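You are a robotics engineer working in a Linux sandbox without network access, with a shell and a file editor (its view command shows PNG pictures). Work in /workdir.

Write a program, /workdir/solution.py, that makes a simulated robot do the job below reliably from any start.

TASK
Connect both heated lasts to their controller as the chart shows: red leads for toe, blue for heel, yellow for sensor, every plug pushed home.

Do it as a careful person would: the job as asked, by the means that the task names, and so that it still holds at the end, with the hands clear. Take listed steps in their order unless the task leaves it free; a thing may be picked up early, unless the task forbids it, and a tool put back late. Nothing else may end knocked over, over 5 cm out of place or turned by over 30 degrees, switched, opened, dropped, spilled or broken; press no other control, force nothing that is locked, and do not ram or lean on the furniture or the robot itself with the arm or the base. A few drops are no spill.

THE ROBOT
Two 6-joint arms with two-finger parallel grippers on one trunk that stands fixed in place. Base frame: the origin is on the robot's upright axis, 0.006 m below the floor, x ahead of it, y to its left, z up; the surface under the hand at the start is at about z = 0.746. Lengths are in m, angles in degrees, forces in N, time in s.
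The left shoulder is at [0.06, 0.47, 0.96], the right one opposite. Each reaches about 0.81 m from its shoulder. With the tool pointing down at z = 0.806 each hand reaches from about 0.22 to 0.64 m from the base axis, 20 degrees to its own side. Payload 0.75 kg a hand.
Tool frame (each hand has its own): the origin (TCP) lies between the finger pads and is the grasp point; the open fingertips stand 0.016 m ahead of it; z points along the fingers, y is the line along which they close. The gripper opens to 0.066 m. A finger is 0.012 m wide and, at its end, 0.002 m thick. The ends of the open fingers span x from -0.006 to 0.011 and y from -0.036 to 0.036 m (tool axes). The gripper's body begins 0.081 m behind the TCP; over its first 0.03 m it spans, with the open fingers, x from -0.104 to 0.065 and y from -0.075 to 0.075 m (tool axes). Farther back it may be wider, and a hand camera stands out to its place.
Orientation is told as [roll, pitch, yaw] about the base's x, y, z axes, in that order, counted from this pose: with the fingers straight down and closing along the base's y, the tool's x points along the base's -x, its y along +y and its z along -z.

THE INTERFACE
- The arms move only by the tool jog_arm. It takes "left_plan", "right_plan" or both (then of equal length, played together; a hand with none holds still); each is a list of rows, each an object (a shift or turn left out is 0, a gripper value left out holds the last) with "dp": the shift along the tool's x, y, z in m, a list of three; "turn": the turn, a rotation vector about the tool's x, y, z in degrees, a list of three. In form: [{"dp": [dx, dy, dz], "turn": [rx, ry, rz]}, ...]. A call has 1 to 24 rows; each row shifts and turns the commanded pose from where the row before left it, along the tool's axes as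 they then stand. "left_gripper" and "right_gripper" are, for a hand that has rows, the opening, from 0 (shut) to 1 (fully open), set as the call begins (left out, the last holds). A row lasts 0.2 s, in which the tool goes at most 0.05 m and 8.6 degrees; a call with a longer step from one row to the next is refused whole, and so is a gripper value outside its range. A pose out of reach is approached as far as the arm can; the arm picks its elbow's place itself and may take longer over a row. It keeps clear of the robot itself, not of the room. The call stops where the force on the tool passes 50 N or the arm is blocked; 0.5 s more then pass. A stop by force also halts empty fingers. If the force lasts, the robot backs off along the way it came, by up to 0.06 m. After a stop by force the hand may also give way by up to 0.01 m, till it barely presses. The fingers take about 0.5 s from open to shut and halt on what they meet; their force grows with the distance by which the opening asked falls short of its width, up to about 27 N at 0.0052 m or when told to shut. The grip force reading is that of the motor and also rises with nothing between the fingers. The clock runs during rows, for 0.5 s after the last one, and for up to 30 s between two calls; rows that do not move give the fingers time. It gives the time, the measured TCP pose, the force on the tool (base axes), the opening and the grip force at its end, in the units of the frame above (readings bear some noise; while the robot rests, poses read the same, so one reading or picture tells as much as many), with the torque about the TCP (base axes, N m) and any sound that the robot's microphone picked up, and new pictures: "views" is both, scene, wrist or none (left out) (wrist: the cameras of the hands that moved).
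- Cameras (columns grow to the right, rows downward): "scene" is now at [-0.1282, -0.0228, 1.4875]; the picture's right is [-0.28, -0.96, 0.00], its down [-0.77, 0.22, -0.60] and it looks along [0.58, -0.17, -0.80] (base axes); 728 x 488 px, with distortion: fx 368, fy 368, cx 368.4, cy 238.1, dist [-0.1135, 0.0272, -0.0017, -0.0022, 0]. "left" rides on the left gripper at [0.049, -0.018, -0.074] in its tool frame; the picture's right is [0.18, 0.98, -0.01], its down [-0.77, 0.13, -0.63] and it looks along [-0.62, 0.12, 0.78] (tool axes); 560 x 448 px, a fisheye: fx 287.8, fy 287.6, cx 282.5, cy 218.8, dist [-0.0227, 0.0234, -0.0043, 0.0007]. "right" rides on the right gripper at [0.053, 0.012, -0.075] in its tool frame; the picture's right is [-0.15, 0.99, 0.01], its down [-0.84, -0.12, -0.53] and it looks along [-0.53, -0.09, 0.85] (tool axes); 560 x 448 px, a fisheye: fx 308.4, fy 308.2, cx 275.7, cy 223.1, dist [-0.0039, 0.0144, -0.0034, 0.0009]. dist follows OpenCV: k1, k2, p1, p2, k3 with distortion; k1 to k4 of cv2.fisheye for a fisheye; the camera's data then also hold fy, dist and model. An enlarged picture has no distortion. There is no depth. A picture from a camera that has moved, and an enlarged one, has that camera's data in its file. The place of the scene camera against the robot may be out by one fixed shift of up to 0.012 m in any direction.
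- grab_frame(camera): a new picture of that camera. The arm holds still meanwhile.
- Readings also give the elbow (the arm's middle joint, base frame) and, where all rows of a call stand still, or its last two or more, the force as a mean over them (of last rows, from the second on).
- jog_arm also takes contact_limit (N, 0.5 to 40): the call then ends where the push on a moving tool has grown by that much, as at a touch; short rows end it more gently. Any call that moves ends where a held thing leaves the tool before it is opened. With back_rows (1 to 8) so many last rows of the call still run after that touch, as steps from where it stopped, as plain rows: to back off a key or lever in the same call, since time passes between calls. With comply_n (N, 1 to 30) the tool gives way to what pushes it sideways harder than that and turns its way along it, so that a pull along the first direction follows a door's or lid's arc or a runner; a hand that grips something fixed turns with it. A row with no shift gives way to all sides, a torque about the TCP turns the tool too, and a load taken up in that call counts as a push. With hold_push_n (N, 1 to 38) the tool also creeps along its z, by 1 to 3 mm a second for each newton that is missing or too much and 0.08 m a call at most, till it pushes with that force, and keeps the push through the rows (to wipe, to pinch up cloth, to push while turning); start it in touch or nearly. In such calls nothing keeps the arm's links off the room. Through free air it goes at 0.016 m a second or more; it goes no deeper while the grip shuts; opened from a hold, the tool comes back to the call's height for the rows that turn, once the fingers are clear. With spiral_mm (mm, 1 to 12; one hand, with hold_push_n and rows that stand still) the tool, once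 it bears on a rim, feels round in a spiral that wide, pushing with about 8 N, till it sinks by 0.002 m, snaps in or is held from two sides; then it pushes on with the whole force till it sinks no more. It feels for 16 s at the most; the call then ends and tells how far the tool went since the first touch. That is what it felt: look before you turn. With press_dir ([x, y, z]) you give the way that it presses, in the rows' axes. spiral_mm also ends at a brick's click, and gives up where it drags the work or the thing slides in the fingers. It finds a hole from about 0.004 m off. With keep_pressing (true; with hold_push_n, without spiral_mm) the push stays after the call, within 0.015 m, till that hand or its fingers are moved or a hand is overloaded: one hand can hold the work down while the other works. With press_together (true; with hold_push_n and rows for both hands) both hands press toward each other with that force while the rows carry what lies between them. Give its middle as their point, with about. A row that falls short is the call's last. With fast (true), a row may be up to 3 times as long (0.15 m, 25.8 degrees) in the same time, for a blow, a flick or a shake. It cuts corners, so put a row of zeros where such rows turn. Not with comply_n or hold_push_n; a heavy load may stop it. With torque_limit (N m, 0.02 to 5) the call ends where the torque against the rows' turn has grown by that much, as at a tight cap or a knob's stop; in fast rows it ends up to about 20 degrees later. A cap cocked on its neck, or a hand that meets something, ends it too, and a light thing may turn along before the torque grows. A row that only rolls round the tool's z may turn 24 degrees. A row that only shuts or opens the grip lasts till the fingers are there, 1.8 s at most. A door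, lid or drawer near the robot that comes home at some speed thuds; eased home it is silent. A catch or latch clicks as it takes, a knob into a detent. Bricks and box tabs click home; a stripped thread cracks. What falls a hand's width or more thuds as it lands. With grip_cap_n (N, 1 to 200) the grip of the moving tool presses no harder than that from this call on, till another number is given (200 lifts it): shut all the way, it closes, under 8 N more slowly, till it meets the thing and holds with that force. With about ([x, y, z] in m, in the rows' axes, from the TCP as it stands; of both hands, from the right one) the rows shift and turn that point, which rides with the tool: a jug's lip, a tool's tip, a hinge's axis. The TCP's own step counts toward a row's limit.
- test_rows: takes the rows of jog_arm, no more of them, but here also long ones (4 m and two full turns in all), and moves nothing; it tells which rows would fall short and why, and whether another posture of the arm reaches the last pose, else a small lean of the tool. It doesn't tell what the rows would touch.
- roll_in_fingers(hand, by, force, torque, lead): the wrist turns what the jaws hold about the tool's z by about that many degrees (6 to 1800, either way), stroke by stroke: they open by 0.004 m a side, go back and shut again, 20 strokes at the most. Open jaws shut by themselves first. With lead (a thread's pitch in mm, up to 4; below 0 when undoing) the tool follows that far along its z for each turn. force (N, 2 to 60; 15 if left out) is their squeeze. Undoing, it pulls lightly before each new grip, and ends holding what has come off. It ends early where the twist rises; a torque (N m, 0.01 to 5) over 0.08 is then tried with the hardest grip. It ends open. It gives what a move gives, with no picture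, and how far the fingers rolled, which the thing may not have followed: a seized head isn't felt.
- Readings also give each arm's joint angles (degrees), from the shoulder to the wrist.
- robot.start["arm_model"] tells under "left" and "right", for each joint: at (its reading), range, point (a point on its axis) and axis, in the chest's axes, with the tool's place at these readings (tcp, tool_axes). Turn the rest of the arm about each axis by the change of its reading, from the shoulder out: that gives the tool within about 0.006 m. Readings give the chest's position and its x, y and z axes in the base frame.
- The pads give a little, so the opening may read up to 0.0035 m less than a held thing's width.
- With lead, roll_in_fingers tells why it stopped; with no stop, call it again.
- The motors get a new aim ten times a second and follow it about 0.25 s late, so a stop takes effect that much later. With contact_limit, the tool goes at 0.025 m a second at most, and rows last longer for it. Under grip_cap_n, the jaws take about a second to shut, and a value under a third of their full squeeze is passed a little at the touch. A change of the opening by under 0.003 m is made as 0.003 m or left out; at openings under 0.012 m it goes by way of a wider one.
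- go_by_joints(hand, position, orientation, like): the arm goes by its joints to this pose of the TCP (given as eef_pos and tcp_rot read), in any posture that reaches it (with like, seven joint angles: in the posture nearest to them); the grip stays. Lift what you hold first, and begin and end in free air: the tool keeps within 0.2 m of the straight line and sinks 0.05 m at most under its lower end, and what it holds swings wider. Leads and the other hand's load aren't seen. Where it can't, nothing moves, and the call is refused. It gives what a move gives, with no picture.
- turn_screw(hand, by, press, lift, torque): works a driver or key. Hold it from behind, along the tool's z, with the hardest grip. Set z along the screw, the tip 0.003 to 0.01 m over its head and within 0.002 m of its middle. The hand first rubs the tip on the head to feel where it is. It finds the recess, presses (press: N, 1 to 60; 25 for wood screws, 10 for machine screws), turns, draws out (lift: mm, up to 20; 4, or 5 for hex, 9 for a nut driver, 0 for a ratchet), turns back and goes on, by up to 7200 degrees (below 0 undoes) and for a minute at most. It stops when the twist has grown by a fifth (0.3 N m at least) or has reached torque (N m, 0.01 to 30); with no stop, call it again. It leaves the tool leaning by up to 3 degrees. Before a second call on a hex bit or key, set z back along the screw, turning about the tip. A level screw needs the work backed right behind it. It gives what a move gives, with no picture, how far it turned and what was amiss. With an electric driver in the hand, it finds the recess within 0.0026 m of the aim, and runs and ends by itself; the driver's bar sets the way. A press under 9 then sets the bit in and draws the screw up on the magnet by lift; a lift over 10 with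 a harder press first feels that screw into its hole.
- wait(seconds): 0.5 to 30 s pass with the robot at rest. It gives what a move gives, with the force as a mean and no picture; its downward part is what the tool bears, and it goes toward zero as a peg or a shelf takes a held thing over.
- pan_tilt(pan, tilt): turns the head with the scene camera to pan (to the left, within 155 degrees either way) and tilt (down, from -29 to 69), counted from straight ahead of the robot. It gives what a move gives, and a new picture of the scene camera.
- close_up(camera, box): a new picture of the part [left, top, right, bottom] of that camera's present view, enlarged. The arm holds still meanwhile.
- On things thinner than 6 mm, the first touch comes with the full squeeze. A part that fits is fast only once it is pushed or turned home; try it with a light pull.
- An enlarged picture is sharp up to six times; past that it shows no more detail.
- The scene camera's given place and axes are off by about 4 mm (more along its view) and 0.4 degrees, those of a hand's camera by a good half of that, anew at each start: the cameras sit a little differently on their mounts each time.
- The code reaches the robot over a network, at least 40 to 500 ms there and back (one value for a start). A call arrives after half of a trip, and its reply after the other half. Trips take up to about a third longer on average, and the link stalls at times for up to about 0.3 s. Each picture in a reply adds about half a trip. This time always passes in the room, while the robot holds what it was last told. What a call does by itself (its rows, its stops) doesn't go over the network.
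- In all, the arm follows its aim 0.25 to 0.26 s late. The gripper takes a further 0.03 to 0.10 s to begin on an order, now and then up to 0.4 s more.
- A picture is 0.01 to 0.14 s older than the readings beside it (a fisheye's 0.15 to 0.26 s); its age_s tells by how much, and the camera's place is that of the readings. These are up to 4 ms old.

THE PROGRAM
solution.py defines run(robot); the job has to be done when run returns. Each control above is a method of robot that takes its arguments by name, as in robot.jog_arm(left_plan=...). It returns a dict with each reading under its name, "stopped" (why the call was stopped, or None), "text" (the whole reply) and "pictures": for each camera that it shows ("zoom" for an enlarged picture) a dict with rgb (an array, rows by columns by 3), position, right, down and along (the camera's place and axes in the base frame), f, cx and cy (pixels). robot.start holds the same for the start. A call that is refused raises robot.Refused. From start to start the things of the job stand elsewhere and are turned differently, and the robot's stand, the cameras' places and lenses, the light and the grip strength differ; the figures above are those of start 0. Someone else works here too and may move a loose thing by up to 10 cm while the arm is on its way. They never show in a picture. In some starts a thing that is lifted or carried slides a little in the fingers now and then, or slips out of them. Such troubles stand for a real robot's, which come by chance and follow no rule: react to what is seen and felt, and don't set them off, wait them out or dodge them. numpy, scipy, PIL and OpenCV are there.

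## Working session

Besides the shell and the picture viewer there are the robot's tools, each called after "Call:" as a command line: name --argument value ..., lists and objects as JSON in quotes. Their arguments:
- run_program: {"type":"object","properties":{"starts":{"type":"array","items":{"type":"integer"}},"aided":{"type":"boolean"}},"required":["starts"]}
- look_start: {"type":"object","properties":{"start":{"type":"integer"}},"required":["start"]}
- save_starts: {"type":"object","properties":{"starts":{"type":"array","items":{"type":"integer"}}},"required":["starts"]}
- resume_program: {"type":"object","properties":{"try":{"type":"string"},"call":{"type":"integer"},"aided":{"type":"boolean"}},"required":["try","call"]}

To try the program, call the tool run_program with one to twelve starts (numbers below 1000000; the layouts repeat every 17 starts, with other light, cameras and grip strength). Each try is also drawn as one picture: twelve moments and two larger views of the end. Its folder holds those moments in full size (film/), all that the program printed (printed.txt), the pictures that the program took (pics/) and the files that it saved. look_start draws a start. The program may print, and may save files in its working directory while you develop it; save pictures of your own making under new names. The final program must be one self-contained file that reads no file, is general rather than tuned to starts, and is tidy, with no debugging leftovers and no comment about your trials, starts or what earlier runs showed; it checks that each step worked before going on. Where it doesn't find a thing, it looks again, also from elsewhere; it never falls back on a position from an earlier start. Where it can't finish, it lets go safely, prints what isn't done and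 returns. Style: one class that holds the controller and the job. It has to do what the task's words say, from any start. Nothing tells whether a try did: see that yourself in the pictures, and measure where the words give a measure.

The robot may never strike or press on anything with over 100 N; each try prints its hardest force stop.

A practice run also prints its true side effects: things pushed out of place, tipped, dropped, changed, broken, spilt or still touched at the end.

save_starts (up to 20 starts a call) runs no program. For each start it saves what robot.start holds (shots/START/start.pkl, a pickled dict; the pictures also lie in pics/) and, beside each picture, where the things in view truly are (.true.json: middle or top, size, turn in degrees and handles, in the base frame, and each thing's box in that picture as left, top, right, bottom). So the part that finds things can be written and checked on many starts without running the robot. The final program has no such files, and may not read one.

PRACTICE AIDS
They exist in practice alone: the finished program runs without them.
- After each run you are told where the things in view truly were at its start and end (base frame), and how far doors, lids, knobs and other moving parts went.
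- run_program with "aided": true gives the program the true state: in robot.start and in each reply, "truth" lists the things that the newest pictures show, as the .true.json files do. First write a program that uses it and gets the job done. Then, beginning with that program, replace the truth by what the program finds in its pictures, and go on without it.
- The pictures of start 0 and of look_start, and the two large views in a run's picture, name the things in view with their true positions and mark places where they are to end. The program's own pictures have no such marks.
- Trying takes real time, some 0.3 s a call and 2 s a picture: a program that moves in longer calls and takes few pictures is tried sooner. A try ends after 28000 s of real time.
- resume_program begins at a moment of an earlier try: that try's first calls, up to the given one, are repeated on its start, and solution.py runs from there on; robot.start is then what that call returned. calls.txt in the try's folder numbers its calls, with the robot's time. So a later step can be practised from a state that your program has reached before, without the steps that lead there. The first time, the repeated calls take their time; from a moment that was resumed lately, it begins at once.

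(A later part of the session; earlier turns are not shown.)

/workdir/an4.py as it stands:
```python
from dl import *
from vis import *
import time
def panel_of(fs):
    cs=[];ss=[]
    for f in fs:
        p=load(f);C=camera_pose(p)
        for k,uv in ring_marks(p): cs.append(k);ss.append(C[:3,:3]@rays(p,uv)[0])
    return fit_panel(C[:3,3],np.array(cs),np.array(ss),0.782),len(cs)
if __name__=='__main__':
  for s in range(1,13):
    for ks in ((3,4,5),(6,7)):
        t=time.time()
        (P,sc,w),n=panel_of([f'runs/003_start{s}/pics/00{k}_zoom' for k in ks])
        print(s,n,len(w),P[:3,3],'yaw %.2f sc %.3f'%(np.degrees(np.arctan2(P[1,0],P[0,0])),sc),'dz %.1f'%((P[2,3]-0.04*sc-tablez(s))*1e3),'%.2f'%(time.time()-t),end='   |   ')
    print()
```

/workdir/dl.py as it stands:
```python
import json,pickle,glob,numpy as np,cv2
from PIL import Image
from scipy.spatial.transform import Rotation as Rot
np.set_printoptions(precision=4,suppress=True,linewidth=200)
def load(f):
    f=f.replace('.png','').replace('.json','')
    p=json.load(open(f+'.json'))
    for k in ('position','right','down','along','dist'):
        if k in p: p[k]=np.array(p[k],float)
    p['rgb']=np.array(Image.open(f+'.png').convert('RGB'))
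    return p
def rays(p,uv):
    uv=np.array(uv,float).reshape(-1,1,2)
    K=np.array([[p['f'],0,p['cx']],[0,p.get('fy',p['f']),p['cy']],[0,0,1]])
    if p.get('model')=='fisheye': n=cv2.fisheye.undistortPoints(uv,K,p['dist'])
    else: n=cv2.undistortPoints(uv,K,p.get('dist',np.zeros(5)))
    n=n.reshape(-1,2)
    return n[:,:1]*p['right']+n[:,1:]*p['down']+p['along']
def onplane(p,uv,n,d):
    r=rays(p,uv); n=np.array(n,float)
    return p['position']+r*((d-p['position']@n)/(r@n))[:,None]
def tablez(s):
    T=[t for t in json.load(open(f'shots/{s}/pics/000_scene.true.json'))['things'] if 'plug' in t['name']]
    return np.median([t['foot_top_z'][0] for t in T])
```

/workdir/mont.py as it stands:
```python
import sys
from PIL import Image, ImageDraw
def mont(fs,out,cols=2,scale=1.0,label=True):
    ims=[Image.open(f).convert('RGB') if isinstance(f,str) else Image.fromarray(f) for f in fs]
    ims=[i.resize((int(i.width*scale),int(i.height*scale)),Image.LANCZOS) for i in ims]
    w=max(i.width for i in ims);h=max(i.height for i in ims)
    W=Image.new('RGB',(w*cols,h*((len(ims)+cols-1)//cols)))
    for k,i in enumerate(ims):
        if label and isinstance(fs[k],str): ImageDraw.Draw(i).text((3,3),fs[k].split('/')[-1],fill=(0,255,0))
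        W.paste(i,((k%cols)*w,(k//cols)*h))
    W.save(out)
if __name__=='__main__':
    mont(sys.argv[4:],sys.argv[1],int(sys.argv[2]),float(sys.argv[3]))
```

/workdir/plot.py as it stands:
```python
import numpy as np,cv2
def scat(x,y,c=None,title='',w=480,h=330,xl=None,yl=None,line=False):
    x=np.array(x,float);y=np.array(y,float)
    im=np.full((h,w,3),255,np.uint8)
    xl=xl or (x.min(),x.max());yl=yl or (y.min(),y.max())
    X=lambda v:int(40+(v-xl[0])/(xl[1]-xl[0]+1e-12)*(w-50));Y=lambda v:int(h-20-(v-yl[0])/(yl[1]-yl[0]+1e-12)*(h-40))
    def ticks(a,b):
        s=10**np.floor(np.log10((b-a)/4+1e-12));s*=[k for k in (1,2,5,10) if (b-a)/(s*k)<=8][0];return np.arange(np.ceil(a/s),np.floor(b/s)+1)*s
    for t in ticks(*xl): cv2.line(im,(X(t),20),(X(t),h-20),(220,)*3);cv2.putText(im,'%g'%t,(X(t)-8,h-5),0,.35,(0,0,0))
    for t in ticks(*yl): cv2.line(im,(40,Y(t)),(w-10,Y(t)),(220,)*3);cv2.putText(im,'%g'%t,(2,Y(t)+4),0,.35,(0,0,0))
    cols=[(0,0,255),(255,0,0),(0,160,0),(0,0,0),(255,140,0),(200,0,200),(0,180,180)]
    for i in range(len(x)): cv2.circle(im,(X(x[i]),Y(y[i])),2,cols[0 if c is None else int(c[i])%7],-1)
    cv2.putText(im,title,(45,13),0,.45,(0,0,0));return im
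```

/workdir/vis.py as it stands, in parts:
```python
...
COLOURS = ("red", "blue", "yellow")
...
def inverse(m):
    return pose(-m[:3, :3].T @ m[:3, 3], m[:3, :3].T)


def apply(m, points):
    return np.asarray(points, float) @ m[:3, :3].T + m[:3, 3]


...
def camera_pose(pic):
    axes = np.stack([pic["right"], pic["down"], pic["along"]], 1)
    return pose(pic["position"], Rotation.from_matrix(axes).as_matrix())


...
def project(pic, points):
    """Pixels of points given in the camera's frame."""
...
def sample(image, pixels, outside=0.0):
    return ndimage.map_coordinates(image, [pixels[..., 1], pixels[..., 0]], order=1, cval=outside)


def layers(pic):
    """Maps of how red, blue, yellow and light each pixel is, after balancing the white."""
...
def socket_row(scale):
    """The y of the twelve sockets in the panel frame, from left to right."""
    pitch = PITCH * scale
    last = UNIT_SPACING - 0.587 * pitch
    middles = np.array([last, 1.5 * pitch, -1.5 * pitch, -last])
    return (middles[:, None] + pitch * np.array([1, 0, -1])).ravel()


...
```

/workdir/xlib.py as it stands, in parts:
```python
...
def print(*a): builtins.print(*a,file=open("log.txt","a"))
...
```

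```bash
cd /workdir; R=runs/008_start25; tail -n +13 $R/log.txt | grep -v err| cut -c1-190 ; python mont.py v/a.png 4 0.7 $R/d{15,19,27,37}.png
```

```text
6  [436.   60.  748.3] [3.4, -32.7, -39.5] lag [-0.39 -0.52 -0.77 -0.3  -0.06  0.24] [-3.6, 6.7, 4.3] 0.0138 32.9  []
plug 0.8051948051948052 [ 1.11 -0.19  0.12] [-1.24 -0.35 -0.33] [441.51  56.11 738.65]
7  [436.1  60.4 777.3] [3.5, -32.2, -39.3] lag [-0.04 -2.13  0.37  1.29 -0.71 -1.17] [5.8, -7.8, -6.6] 0.0138 33.4  []
plug 0.8571428571428571 [1.16 0.04 0.14] [ 0.96 -0.44  0.48] [441.75  56.75 767.62]
8  [443.1  81.4 786.4] [-1.1, -34.3, -0.3] lag [-0.43 -0.39 -1.05  0.54  0.31 -0.87] [-5.6, 8.9, 3.6] 0.0138 33.1  []
plug 0.8441558441558441 [ 0.82 -0.06  0.3 ] [ 0.5  -0.08  0.19] [449.8   81.09 777.12]
tip [-33.57   0.66  -6.3 ] [-0.41  1.88 -0.63] 0.890625 [506.73   8.5  783.91]
9  [440.7  80.  791.2] [-0.8, -36.0, -0.1] lag [-0.34 -1.87 -0.2   0.49  0.39 -0.57] [6.6, -9.4, -5.6] 0.0138 33.0  []
plug 0.8181818181818182 [ 0.66 -0.06  0.42] [ 0.56 -0.21  0.23] [447.52  79.77 782.24]
tip [-36.15  -0.51  -0.96] [-0.1   0.81 -0.36] 0.796875 [507.28   8.61 784.98]
10  [460.5  80.5 792.2] [-0.8, -36.6, 0.2] lag [ 0.2  -0.36 -1.14  0.37  0.16 -0.31] [-6.7, 8.7, 3.5] 0.0138 32.8  []
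plug 0.8181818181818182 [ 0.61 -0.1   0.43] [-0.   -0.22  0.16] [467.36  80.27 783.32]
tip [-16.19  -0.07   0.46] [-0.65  0.2  -0.12] 0.46875 [507.22   8.75 784.19]
11  [471.4  79.9 791.2] [-0.2, -36.7, 0.3] lag [ 0.33 -0.51 -0.92  0.37 -0.01  0.13] [-7.1, 9.4, 3.1] 0.0138 33.0  []
plug 0.7792207792207793 [ 0.29 -0.02  0.58] [ 1.03 -0.27  0.55] [477.95  79.88 782.47]
tip [-5.64 -0.08 -0.1 ] [0.88 0.05 0.7 ] 0.390625 [507.24   8.72 783.59]
12  [473.4  80.5 789.4] [-0.9, -36.7, 0.0] lag [ 0.34 -2.13 -0.08  0.05 -0.19  0.07] [7.4, -10.8, -5.8] 0.0138 33.2  []
plug 0.7792207792207793 [-0.03  0.    0.72] [ 0.89 -0.33  0.69] [479.62  80.34 780.8 ]
tip [-4.02  0.14 -1.32] [ 0.15 -0.01  0.16] 0.453125 [507.25   8.72 783.1 ]
13  [475.9  80.2 790.3] [-1.3, -36.5, 0.1] lag [ 0.27 -0.37 -1.06  0.52  0.15 -0.28] [-7.5, 8.3, 3.0] 0.0138 32.8  []
plug 0.7922077922077922 [0.47 0.06 0.47] [-0.44 -0.36  0.71] [482.61  80.02 781.44]
tip [-1.16 -0.27 -0.69] [-1.5   0.17  0.06] 0.359375 [507.38   8.77 782.94]
14  [478.2  80.8 790. ] [0.5, -36.5, -0.7] lag [-0.36 -0.55 -0.89  0.47 -0.03 -0.16] [-7.0, 10.7, 2.3] 0.0138 33.0  []
plug 0.7662337662337663 [ 0.97 -0.04  0.28] [ 1.69 -0.72  0.25] [485.41  80.77 780.97]
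tip [ 1.78  0.52 -1.2 ] [ 2.08 -0.2  -0.17] 0.453125 [507.21   8.62 783.03]
F 0
15  [480.8  76.6 789.4] [-2.1, -36.1, 0.6] lag [ 0.71 -2.11 -0.87  0.32 -0.02 -0.05] [0.4, -5.4, -5.3] 0.0138 33.2  []
   tau [ 2.07 -2.35 -0.24  0.31  0.84 -0.04]
plug 0.7402597402597403 [1.36 0.06 0.06] [ 2.25 -0.55  0.49] [488.34  76.3  780.1 ]
tip [ 4.68 -3.71 -1.58] [ 0.54  0.37 -0.11] 0.4375 [507.23   8.41 782.2 ]
F 3
16  [480.8  76.4 789.5] [-2.1, -36.1, 0.6] lag [ 1.38 -2.19 -1.04  0.65 -0.07 -0.25] [-3.4, -2.5, -6.0] 0.0138 32.5  []
   tau [ 2.45 -3.47 -1.99  0.81  0.44 -0.03]
plug 0.6973684210526315 [ 0.76 -0.14  0.32] [-0.1  -0.5   0.01] [487.73  75.91 780.46]
tip [ 4.03 -4.26 -1.27] [-1.82  0.42 -0.56] 0.40625 [507.28   8.38 782.26]
F 6
17  [480.8  76.2 789.5] [-2.4, -35.9, 1.0] lag [ 2.05 -2.28 -1.02  1.39 -0.11 -0.26] [-3.1, -4.6, -6.1] 0.0138 32.8  []
   tau [ 3.17 -3.36 -1.53  0.84  0.74 -0.04]
plug 0.7142857142857143 [ 1.16 -0.02  0.17] [ 1.83 -0.58  0.34] [488.11  75.82 780.29]
tip [ 4.43 -3.81 -1.26] [-0.09  0.53 -0.01] 0.4375 [507.25   8.07 782.05]
F 9
18  [480.7  76.4 789.7] [-2.4, -35.9, 1.0] lag [ 2.72 -2.36 -1.19  1.62 -0.16 -0.36] [-7.3, -2.7, -5.1] 0.0138 32.9  []
   tau [ 4.11 -3.43 -2.56  1.22  0.51 -0.05]
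plug 0.7532467532467533 [ 1.06 -0.02  0.2 ] [ 2.12 -0.57  0.35] [487.9   76.01 780.52]
tip [ 4.27 -3.83 -1.14] [0.23 0.54 0.  ] 0.40625 [507.19   8.29 782.2 ]
F 12
19  [480.7  76.3 789.6] [-2.4, -35.9, 0.9] lag [ 3.39 -2.55 -1.37  1.85 -0.2  -0.36] [-9.0, -3.1, -8.3] 0.0138 33.5  []
   tau [ 4.92 -5.26 -3.72  1.57  0.57 -0.01]
plug 0.8181818181818182 [ 0.82 -0.24  0.34] [-0.89 -0.7  -0.44] [487.66  75.69 780.56]
tip [ 4.12 -4.38 -0.95] [-2.76  0.41 -0.85] 0.40625 [507.1    8.16 782.16]
F 15
20  [480.7  76.  789.5] [-2.5, -35.9, 1.1] lag [ 4.06 -2.63 -1.44  2.08 -0.25 -0.27] [-7.5, -7.2, -7.6] 0.0138 32.7  []
   tau [ 5.86 -4.4  -2.32  1.54  1.12  0.06]
plug 0.7402597402597403 [1.28 0.05 0.1 ] [ 1.55 -0.56  0.53] [488.13  75.67 780.22]
tip [ 4.72 -3.71 -1.27] [-0.34  0.56  0.25] 0.421875 [506.95   7.92 782.09]
F 18
21  [480.7  75.5 789.5] [-2.8, -35.9, 1.4] lag [ 4.73 -2.72 -1.62  2.32 -0.2  -0.05] [-10.4, -9.0, -6.5] 0.0138 32.8  []
   tau [ 7.82 -3.95 -2.22  1.78  1.46 -0.01]
plug 0.7662337662337663 [ 0.82 -0.04  0.3 ] [ 1.79 -0.37  0.35] [487.66  75.07 780.42]
tip [ 4.04 -4.01 -1.04] [-0.38  0.74  0.2 ] 0.390625 [507.18   7.6  781.96]
F 22
22  [480.8  75.4 789.4] [-2.4, -35.9, 0.8] lag [ 5.62 -2.83 -1.75  2.62 -0.36 -0.46] [-19.3, -0.8, -7.8] 0.0138 32.9  []
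   tau [ 8.04 -6.36 -6.37  2.41  0.04 -0.1 ]
plug 0.7402597402597403 [1.28 0.   0.09] [ 2.26 -0.6   0.4 ] [488.23  75.01 780.12]
tip [ 4.74 -3.9  -1.22] [ 0.44  0.51 -0.13] 0.40625 [507.03   7.29 781.95]
F 26
23  [480.8  74.9 789.3] [-2.9, -35.8, 1.6] lag [ 6.51 -3.05 -1.98  3.03 -0.32  0.05] [-16.4, -7.7, -8.7] 0.0138 32.6  []
   tau [ 9.63 -6.03 -4.57  2.63  1.2   0.03]
plug 0.7922077922077922 [ 1.02 -0.14  0.23] [-0.52 -0.6  -0.12] [487.96  74.37 780.15]
tip [ 4.43 -4.29 -1.02] [-2.74  0.59 -0.1 ] 0.375 [507.07   7.05 781.76]
```

View /workdir/v/a.png

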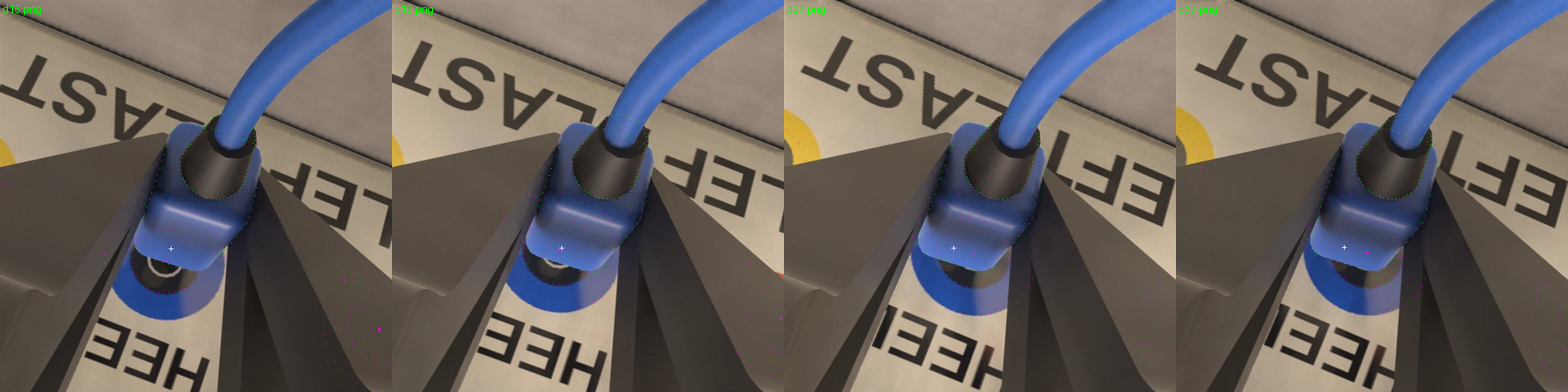

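```bash
cd /workdir; cat > an6.py <<'E'
from dl import *
from vis import *
from an4 import panel_of
from plot import *
from mont import mont
ims=[]
for s in (1,4,8,12):
    fs=[f'runs/003_start{s}/pics/00{k}_zoom' for k in (3,4,5)]
    (P,sc,w),n=panel_of(fs);row=socket_row(sc)
    p=load(fs[1]);C=inverse(P)@camera_pose(p);r=np.arange(0,0.017,0.0001)
    for k in range(3,9):
        way=np.array([[0,np.cos(a),np.sin(a)] for a in np.r_[np.linspace(-.5,.5,7),np.pi+np.linspace(-.5,.5,7)]])
        px=project(p,apply(inverse(C),[0,row[k],0]+way[:,None]*r[:,None]*sc))
        if px[...,0].max()>725 or px[...,0].min()<0: continue
        rgb=np.stack([sample(p['rgb'][...,c].astype(float),px).mean(0) for c in range(3)],1)
        ch=[rgb[:,0]-rgb[:,1],rgb[:,2]-rgb[:,0],rgb[:,0]-rgb[:,2]][k%3]
        out=[]
        for pr in (ch,sample(layers(p)[COLOURS[k%3]],px).mean(0)):
            g=np.gradient(ndimage.gaussian_filter1d(pr,2));out+=[r[40+np.argmax(g[40:])],r[40+np.argmin(g[40:])]]
        print(s,k,np.array(out)*1e3,end=' | ')
    print()
E
python an6.py; python -c "
import pickle;print(pickle.load(open('runs/008_start25/panel.pkl','rb')))"
```

```text
1 3 [ 7.2 12.5  6.6 12.4] | 1 4 [ 7.2 12.4  6.6 12.3] | 1 5 [ 7.1 12.4  6.3 12.4] | 1 6 [ 7.1 12.4  6.5 12.3] | 1 7 [ 7.1 12.4  6.5 12.3] | 1 8 [ 7.2 12.4  6.3 12.4] | 
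4 3 [ 7.2 12.5  6.7 12.3] | 4 4 [ 7.2 12.4  6.7 12.3] | 4 5 [ 7.1 12.4  6.3 12.4] | 4 6 [ 7.2 12.4  6.5 12.3] | 
8 3 [ 7.3 12.5  6.6 12.5] | 8 4 [ 7.3 12.5  6.7 12.4] | 8 5 [ 7.2 12.5  6.4 12.5] | 8 6 [ 7.2 12.5  6.5 12.4] | 8 7 [ 7.1 12.5  6.6 12.4] | 8 8 [ 7.3 12.5  6.4 12.5] | 
12 3 [ 7.3 12.6  6.7 12.4] | 12 4 [ 7.3 12.5  6.8 12.4] | 12 5 [ 7.2 12.5  6.3 12.5] | 12 6 [ 7.3 12.5  6.7 12.4] | 12 7 [ 7.2 12.5  6.8 12.4] | 12 8 [ 7.3 12.5  6.4 12.5] | 
(array([[ 9.99999703e-01,  7.70944197e-04,  0.00000000e+00,
         5.09598531e-01],
       [-7.70944197e-04,  9.99999703e-01,  0.00000000e+00,
         9.48975052e-03],
       [ 0.00000000e+00,  0.00000000e+00,  1.00000000e+00,
         7.77953722e-01],
       [ 0.00000000e+00,  0.00000000e+00,  0.00000000e+00,
         1.00000000e+00]]), np.float64(1.0369619965472072))
```

```bash
cd /workdir && ls && cat vis.py
```

```text
an0.py
an1.py
an2.py
an3.py
an4.py
an5.py
an6.py
dl.py
dv.py
exp.py
kin.py
mont.py
pics
plot.py
runs
shots
solution.py
start0
v
vis.py
xlib.py
import cv2
import numpy as np
from scipy import ndimage
from scipy.spatial.transform import Rotation

COLOURS = ("red", "blue", "yellow")

# Nominal sizes of the equipment (m); all are multiplied by one measured scale.
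PITCH = 0.046
SOCKET_HEIGHT = 0.040
RING_OUTER, RING_INNER = 0.0121, 0.0068
UNIT_SPACING = 0.29
BODY = np.array([0.0135, 0.007, 0.007])
BODY_ROUND = 0.0025
BOOT_LENGTH, BOOT_WIDE, BOOT_NARROW = 0.009, 0.0046, 0.00325
PIN = {"red": 0.0093, "blue": 0.0093, "yellow": 0.0135}


# ---------------------------------------------------------------- geometry

def unit(v):
    v = np.asarray(v, float)
    return v / np.maximum(np.linalg.norm(v, axis=-1, keepdims=True), 1e-12)


def turn(axis, angle):
    """Rotation matrix about a coordinate axis (0, 1, 2); the angle is in radians."""
    c, s = np.cos(angle), np.sin(angle)
    i, j = (axis + 1) % 3, (axis + 2) % 3
    m = np.eye(3)
    m[i, i], m[i, j], m[j, i], m[j, j] = c, -s, s, c
    return m


def pose(position=(0, 0, 0), axes=None):
    m = np.eye(4)
    m[:3, 3] = position
    if axes is not None:
        m[:3, :3] = axes
    return m


def inverse(m):
    return pose(-m[:3, :3].T @ m[:3, 3], m[:3, :3].T)


def apply(m, points):
    return np.asarray(points, float) @ m[:3, :3].T + m[:3, 3]


def twist(x):
    """The pose of a shift and a rotation vector."""
    return pose(x[:3], cv2.Rodrigues(np.asarray(x[3:6], float))[0])


def untwist(m):
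    return np.r_[m[:3, 3], Rotation.from_matrix(m[:3, :3]).as_rotvec()]


def robust_fit(residuals, x, sigma, cut, rounds=4):
    """Gauss-Newton with Tukey weights and a zero-mean prior of width sigma on x."""
    sigma = np.asarray(sigma, float)
    for _ in range(rounds):
        r = residuals(x)
        jac = np.stack([(residuals(x + d) - r) * 1e3 for d in np.diag(sigma * 1e-3)], 1)
        w = np.clip(1 - (r / cut) ** 2, 0, 1) ** 2 / (cut / 3) ** 2
        normal = jac.T @ (jac * w[:, None]) + np.eye(len(x))
        x = x - sigma * np.linalg.solve(normal, jac.T @ (w * r) + x / sigma)
    return x


# ---------------------------------------------------------------- pictures

def camera_pose(pic):
    axes = np.stack([pic["right"], pic["down"], pic["along"]], 1)
    return pose(pic["position"], Rotation.from_matrix(axes).as_matrix())


def lens(pic):
    matrix = np.array([[pic["f"], 0, pic["cx"]], [0, pic.get("fy", pic["f"]), pic["cy"]], [0, 0, 1.0]])
    return matrix, np.asarray(pic.get("dist", np.zeros(5)), float)


def project(pic, points):
    """Pixels of points given in the camera's frame."""
    points = np.asarray(points, float)
    matrix, dist = lens(pic)
    flat = (points[..., :2] / np.maximum(points[..., 2:], 1e-3)).reshape(-1, 2)
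    if pic.get("model") == "fisheye":
        pixels = cv2.fisheye.distortPoints(flat[None], matrix, dist)
    elif dist.any():
        flat = np.c_[np.clip(flat, -1.6, 1.6), np.ones(len(flat))]
        pixels = cv2.projectPoints(flat, np.zeros(3), np.zeros(3), matrix, dist)[0]
    else:
        pixels = flat * np.diag(matrix)[:2] + matrix[:2, 2]
    return pixels.reshape(points.shape[:-1] + (2,))


def rays(pic, pixels):
    """Lines of sight, in the camera's frame, through pixels."""
    undistort = cv2.fisheye.undistortPoints if pic.get("model") == "fisheye" else cv2.undistortPoints
    flat = undistort(np.array(pixels, float).reshape(-1, 1, 2), *lens(pic)).reshape(-1, 2)
    return unit(np.c_[flat, np.ones(len(flat))])


def on_plane(camera, sights, axis, level=0.0):
    """Where lines of sight meet the plane on which one coordinate equals level."""
    ways = sights @ camera[:3, :3].T
    return camera[:3, 3] + ways * ((level - camera[axis, 3]) / ways[..., axis])[..., None]


def sample(image, pixels, outside=0.0):
    return ndimage.map_coordinates(image, [pixels[..., 1], pixels[..., 0]], order=1, cval=outside)


def layers(pic):
    """Maps of how red, blue, yellow and light each pixel is, after balancing the white."""
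    if "layers" not in pic:
        rgb = cv2.GaussianBlur(pic["rgb"].astype(np.float32), (0, 0), 0.8) + 1
        some = rgb[::5, ::5].reshape(-1, 3)
        level = some.min(1)
        white = np.median(some[level >= 0.7 * np.percentile(level, 95)], 0)
        r, g, b = cv2.split(rgb / white)
        top = np.maximum(np.maximum(r, g), b)
        norm = top + 0.08
        pic["layers"] = {"red": (r - 2 * g + np.minimum(b, g)) / norm,
                         "blue": (b - r) / norm,
                         "yellow": (np.minimum(r, g) - b) / norm,
                         "light": top}
    return pic["layers"]


def falling_edges(profiles, least):
    """Per row, where the profile falls most steeply (-1 to 1, the middle preferred) and by how much."""
    count = profiles.shape[1]
    place = np.linspace(-1, 1, count)
    slope = -np.nan_to_num(ndimage.gaussian_filter1d(profiles, 1.0, order=1, axis=1, mode="nearest"))
    best = np.clip(np.argmax(slope * (1 - 0.5 * place ** 2), 1), 3, count - 4)
    rows = np.arange(len(profiles))
    before, peak, after = (slope[rows, best + k] for k in (-1, 0, 1))
    shift = np.clip(0.5 * (after - before) / np.maximum(2 * peak - before - after, 1e-6), -1, 1)
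    fall = np.nan_to_num(profiles[rows, best - 3] - profiles[rows, best + 3])
    return (best + shift) * 2 / (count - 1) - 1, (fall > least) & (peak >= np.maximum(before, after))


def circle(count):
    angles = (np.arange(count) + 0.5) * 2 * np.pi / count
    return np.stack([np.zeros(count), np.cos(angles), np.sin(angles)], 1)


# ---------------------------------------------------------------- sockets
# The panel frame has x into the units' fronts, y to the left along the row of sockets, z up.

def socket_row(scale):
    """The y of the twelve sockets in the panel frame, from left to right."""
    pitch = PITCH * scale
    last = UNIT_SPACING - 0.587 * pitch
    middles = np.array([last, 1.5 * pitch, -1.5 * pitch, -last])
    return (middles[:, None] + pitch * np.array([1, 0, -1])).ravel()


def seek_rings(pic, camera, row, scale, reach, hidden=None):
    """Shifts the camera along the panel to where the picture shows the rings best."""
    cell = 0.001
    margin = reach + 0.02
    near = np.flatnonzero(np.abs(row - camera[1, 3]) < 0.1 + abs(camera[0, 3]))
    span = np.arange(-margin, margin + cell / 2, cell)
    ys, zs = np.meshgrid(span, span)
    radius = np.hypot(*np.mgrid[-18:19, -18:19]) * cell / scale
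    ring = ((radius > RING_INNER + 0.0005) & (radius < RING_OUTER - 0.0005)).astype(np.float32)
    core = (radius < RING_INNER - 0.0005).astype(np.float32)
    halo = ((radius > RING_OUTER + 0.001) & (radius < RING_OUTER + 0.005)).astype(np.float32)
    kernel = ring / ring.sum() - 0.6 * core / core.sum() - 0.6 * halo / halo.sum()
    score = np.zeros_like(ys)
    for k in near:
        pixels = project(pic, apply(inverse(camera), np.stack([0 * ys, ys + row[k], zs], -1)))
        patch = np.clip(sample(layers(pic)[COLOURS[k % 3]], pixels), 0, 0.45)
        if hidden is not None:
            patch *= 1 - sample(hidden, pixels)
        score += np.maximum(cv2.filter2D(patch, -1, kernel), 0) ** 2
    score[np.hypot(ys, zs) > reach] = 0
    best = np.argmax(score)
    return pose([0, -ys.flat[best], -zs.flat[best]]) @ camera


def fit_rings(pic, camera, row, scale, pivot, sigma, widths=(0.004, 0.003, 0.002), hidden=None):
    """Refines the camera's pose in the panel frame on the rings' edges.

    Gives the pose and, for each ring, the share of its edges that agree with it.
    """
    spokes = circle(32)
    index = np.repeat(np.arange(len(row)), 2 * len(spokes))
    way = np.tile(np.r_[spokes, -spokes], (len(row), 1))
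    radius = np.tile(np.repeat([RING_OUTER, -RING_INNER], len(spokes)), len(row)) * scale
    centre = np.outer(row[index], [0, 1, 0])
    around, back = pose(pivot), pose(-np.asarray(pivot)) @ camera
    x = np.zeros(7)
    share = np.zeros(len(row))
    for width in widths:
        now = around @ twist(x) @ back
        steps = radius[:, None] + np.linspace(-width, width, 25)
        pixels = project(pic, apply(inverse(now), centre[:, None] + way[:, None] * steps[..., None]))
        profiles = np.empty(steps.shape)
        for k, colour in enumerate(COLOURS):
            profiles[index % 3 == k] = sample(layers(pic)[colour], pixels[index % 3 == k], np.nan)
        place, found = falling_edges(profiles, 0.08)
        edges = apply(inverse(now), centre + way * (radius + place * width)[:, None])
        if hidden is not None:
            found &= sample(hidden, project(pic, edges)) < 0.5
        if found.sum() < 8:
            return camera, np.zeros(len(row))

        def residuals(x):
            hits = on_plane(around @ twist(x) @ back, edges[found], 0)
            return np.linalg.norm(hits - centre[found], axis=1) - np.abs(radius[found] + x[6])

        x = robust_fit(residuals, x, np.r_[sigma, 0.0001], width * 1.2, 2)
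        x = robust_fit(residuals, x, np.r_[sigma, 0.0001], width * 0.4, 3)
        good = np.abs(residuals(x)) < 0.0005
        share = np.bincount(index[found][good], minlength=len(row)) / (2 * len(spokes))
    return around @ twist(x) @ back, share


def ring_marks(pic):
    """The colour number and pixel of each coloured ring with a dark middle."""
    marks = []
    for k, colour in enumerate(COLOURS):
        layer = layers(pic)[colour]
        for level in (0.2, 0.3, 0.4, 0.5):
            outlines, tree = cv2.findContours((layer > level).astype(np.uint8), cv2.RETR_CCOMP, cv2.CHAIN_APPROX_NONE)
            for hole, links in zip(outlines, tree[0] if outlines else ()):
                if links[3] < 0 or len(hole) < 12:
                    continue
                inner, outer = cv2.fitEllipse(hole), cv2.fitEllipse(outlines[links[3]])
                middle = np.array(outer[0])
                if (np.linalg.norm(middle - inner[0]) < 0.08 * outer[1][1]
                        and 1.15 < outer[1][1] / max(inner[1][1], 1) < 2.6 and outer[1][0] > 0.4 * outer[1][1]
                        and all(np.linalg.norm(middle - other) > 4 for _, other in marks)):
                    marks.append((k, middle))
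    return marks


def fit_panel(eye, colours, sights, height):
    """The panel's pose and scale from lines of sight to rings, and which sockets were among them."""
    def meet(level):
        return (eye + sights * ((level - eye[2]) / sights[:, 2])[:, None])[:, :2]

    def sockets(x):
        return x[:2] + np.outer(socket_row(1 + x[4]), [-np.sin(x[3]), np.cos(x[3])])

    def pairs(x, limit):
        gaps = np.linalg.norm(meet(height + x[2])[:, None] - sockets(x), axis=2)
        return np.nonzero((gaps < limit) & (colours[:, None] == np.arange(12) % 3))

    spots, best, most = meet(height), None, 0
    for i in np.flatnonzero(colours == 0):
        for j in np.flatnonzero(colours > 0):
            step = (spots[i] - spots[j]) / colours[j]
            scale = np.linalg.norm(step) / PITCH
            if abs(scale - 1) > 0.15 or step[1] < abs(step[0]):
                continue
            for red in socket_row(scale)[::3]:
                x = np.r_[spots[i] - unit(step) * red, 0, np.arctan2(-step[0], step[1]), scale - 1]
                for limit in (0.025, 0.012, 0.004):
                    seen, which = pairs(x, limit)
                    x = robust_fit(lambda x: (meet(height + x[2])[seen] - sockets(x)[which]).ravel(),
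                                   x, [3, 3, 0.03, 1, 0.05], 1.5 * limit, 2)
                which = set(pairs(x, 0.003)[1])
                if len(which) > most:
                    best, most = (pose([x[0], x[1], height + x[2]], turn(2, x[3])), 1 + x[4], which), len(which)
            if most == 12:
                return best
    return best


# ---------------------------------------------------------------- plugs
# A plug's frame has its origin in the middle of the body and x toward the pin.

def plug_outlines(pic, plug, scale):
    """Outlines of the body and the boot, each as model points and pixels; plug is in the camera's frame."""
    signs = np.array([[a, b, c] for a in (-1, 1) for b in (-1, 1) for c in (-1, 1)])
    corners = signs * (BODY - BODY_ROUND) * scale
    sight = unit(corners - inverse(plug)[:3, 3])
    side = unit(np.cross(sight, plug[0, :3]))
    ring = circle(20)
    rounds = ring[None, :, 1:2] * side[:, None] + ring[None, :, 2:] * np.cross(sight, side)[:, None]
    body = (corners[:, None] + rounds * BODY_ROUND * scale).reshape(-1, 3)
    boot = np.r_[ring * BOOT_WIDE - [BODY[0], 0, 0], ring * BOOT_NARROW - [BODY[0] + BOOT_LENGTH, 0, 0]] * scale
    outlines = []
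    for points in (body, boot):
        pixels = np.clip(project(pic, apply(plug, points)), -5000, 5000).astype(np.float32)
        hull = cv2.convexHull(pixels, returnPoints=False)[:, 0]
        outlines.append((points[hull], pixels[hull]))
    return outlines


def spread(points, pixels, count):
    """Evenly spaced model points along an outline, with their outward directions in the picture."""
    points, pixels = np.r_[points, points[:1]], np.r_[pixels, pixels[:1]]
    sides = np.diff(pixels, axis=0)
    ends = np.r_[0, np.cumsum(np.linalg.norm(sides, axis=1))]
    places = (np.arange(count) + 0.5) * ends[-1] / count
    along = unit(sides[np.clip(np.searchsorted(ends, places) - 1, 0, len(sides) - 1)])
    return np.stack([np.interp(places, ends, c) for c in points.T], 1), np.c_[along[:, 1], -along[:, 0]]


def depth_inside(outline, pixels):
    return np.array([cv2.pointPolygonTest(outline, (float(u), float(v)), True) for u, v in pixels])


def fit_plug(pic, colour, plug, scale, sigma, widths=(0.004, 0.003, 0.002, 0.0015), start=None):
    """Refines a plug's pose in the camera's frame on its outline; also gives the share that agrees."""
    tint = np.maximum(layers(pic)[colour], 0)
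    blackness = -tint - np.minimum(layers(pic)["light"], 0.7)
    x = np.zeros(6) if start is None else untwist(inverse(plug) @ start)
    share = 0.0
    for width in widths:
        now = plug @ twist(x)
        per_metre = pic["f"] / max(np.linalg.norm(now[:3, 3]), 0.03)
        body, boot = plug_outlines(pic, now, scale)
        from_behind = inverse(now)[0, 3] < -BODY[0] * scale
        points, normals, targets, tried = [], [], [], 0
        for part, other, image, count, covered in ((body, boot, tint, 56, from_behind),
                                                   (boot, body, blackness, 28, not from_behind)):
            model, out = spread(*part, count)
            pixels = project(pic, apply(now, model))
            shown = depth_inside(other[1], pixels) < (-0.0003 * per_metre if covered else np.inf)
            steps = np.linspace(-width, width, 25) * per_metre
            place, found = falling_edges(sample(image, pixels[:, None] + out[:, None] * steps[:, None], np.nan), 0.07)
            found &= shown
            tried += shown.sum()
            points.append(model[found])
            normals.append(out[found])
            targets.append((pixels + out * (place * width * per_metre)[:, None])[found])
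        points, normals, targets = (np.concatenate(v) for v in (points, normals, targets))
        if len(points) < 10:
            return now, 0.0

        def residuals(x):
            return ((project(pic, apply(plug @ twist(x), points)) - targets) * normals).sum(1) / per_metre

        x = robust_fit(residuals, x, sigma, width * 1.3, 2)
        x = robust_fit(residuals, x, sigma, width * 0.5, 2)
        share = (np.abs(residuals(x)) < max(0.0004, 0.8 / per_metre)).sum() / tried
    return plug @ twist(x), share


def seek_plug(pic, colour, plug, scale, reach, sizes=(0.87, 1.0, 1.15)):
    """Moves a plug's pose (camera frame) by up to reach to where the picture shows that shape best."""
    distance = np.linalg.norm(plug[:3, 3])
    shrink = min(1.0, 1200 * distance / pic["f"])
    per_metre = shrink * pic["f"] / distance
    tint, light = (cv2.resize(layers(pic)[name], None, fx=shrink, fy=shrink, interpolation=cv2.INTER_AREA)
                   for name in (colour, "light"))
    tint = np.clip((tint - 0.15) / 0.25, 0, 1)
    dark = np.clip((0.6 - light) / 0.25, 0, 1) * (1 - tint)
    middle = project(pic, plug[:3, 3])
    rows, columns = np.indices(tint.shape)
    away = np.hypot(columns - middle[0] * shrink, rows - middle[1] * shrink) / (reach * per_metre)
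    half = int(0.032 * per_metre)
    best = (-np.inf, plug)
    for size in sizes:
        body, boot = (cv2.fillConvexPoly(np.zeros((2 * half + 1,) * 2, np.float32),
                                         np.round((pixels - middle) * shrink * size + half).astype(np.int32), 1)
                      for _, pixels in plug_outlines(pic, plug, scale))
        both = np.maximum(body, boot)
        body, boot = (both - boot, boot) if inverse(plug)[0, 3] < 0 else (body, both - body)
        halo = cv2.dilate(both, np.ones((7, 7))) - both
        score = (cv2.filter2D(tint, -1, body / body.sum() - 0.7 * halo / halo.sum(), borderType=cv2.BORDER_CONSTANT)
                 + 0.4 * cv2.filter2D(dark, -1, boot / max(boot.sum(), 1), borderType=cv2.BORDER_CONSTANT))
        score = np.where(away < 1, score - 0.1 * away ** 2, -np.inf)
        k = np.argmax(score)
        if score.flat[k] > best[0]:
            sight = rays(pic, (np.array([columns.flat[k], rows.flat[k]]) + 0.5) / shrink - 0.5)[0]
            best = (score.flat[k], pose(sight * distance / size, plug[:3, :3]))
    return best[1]
```

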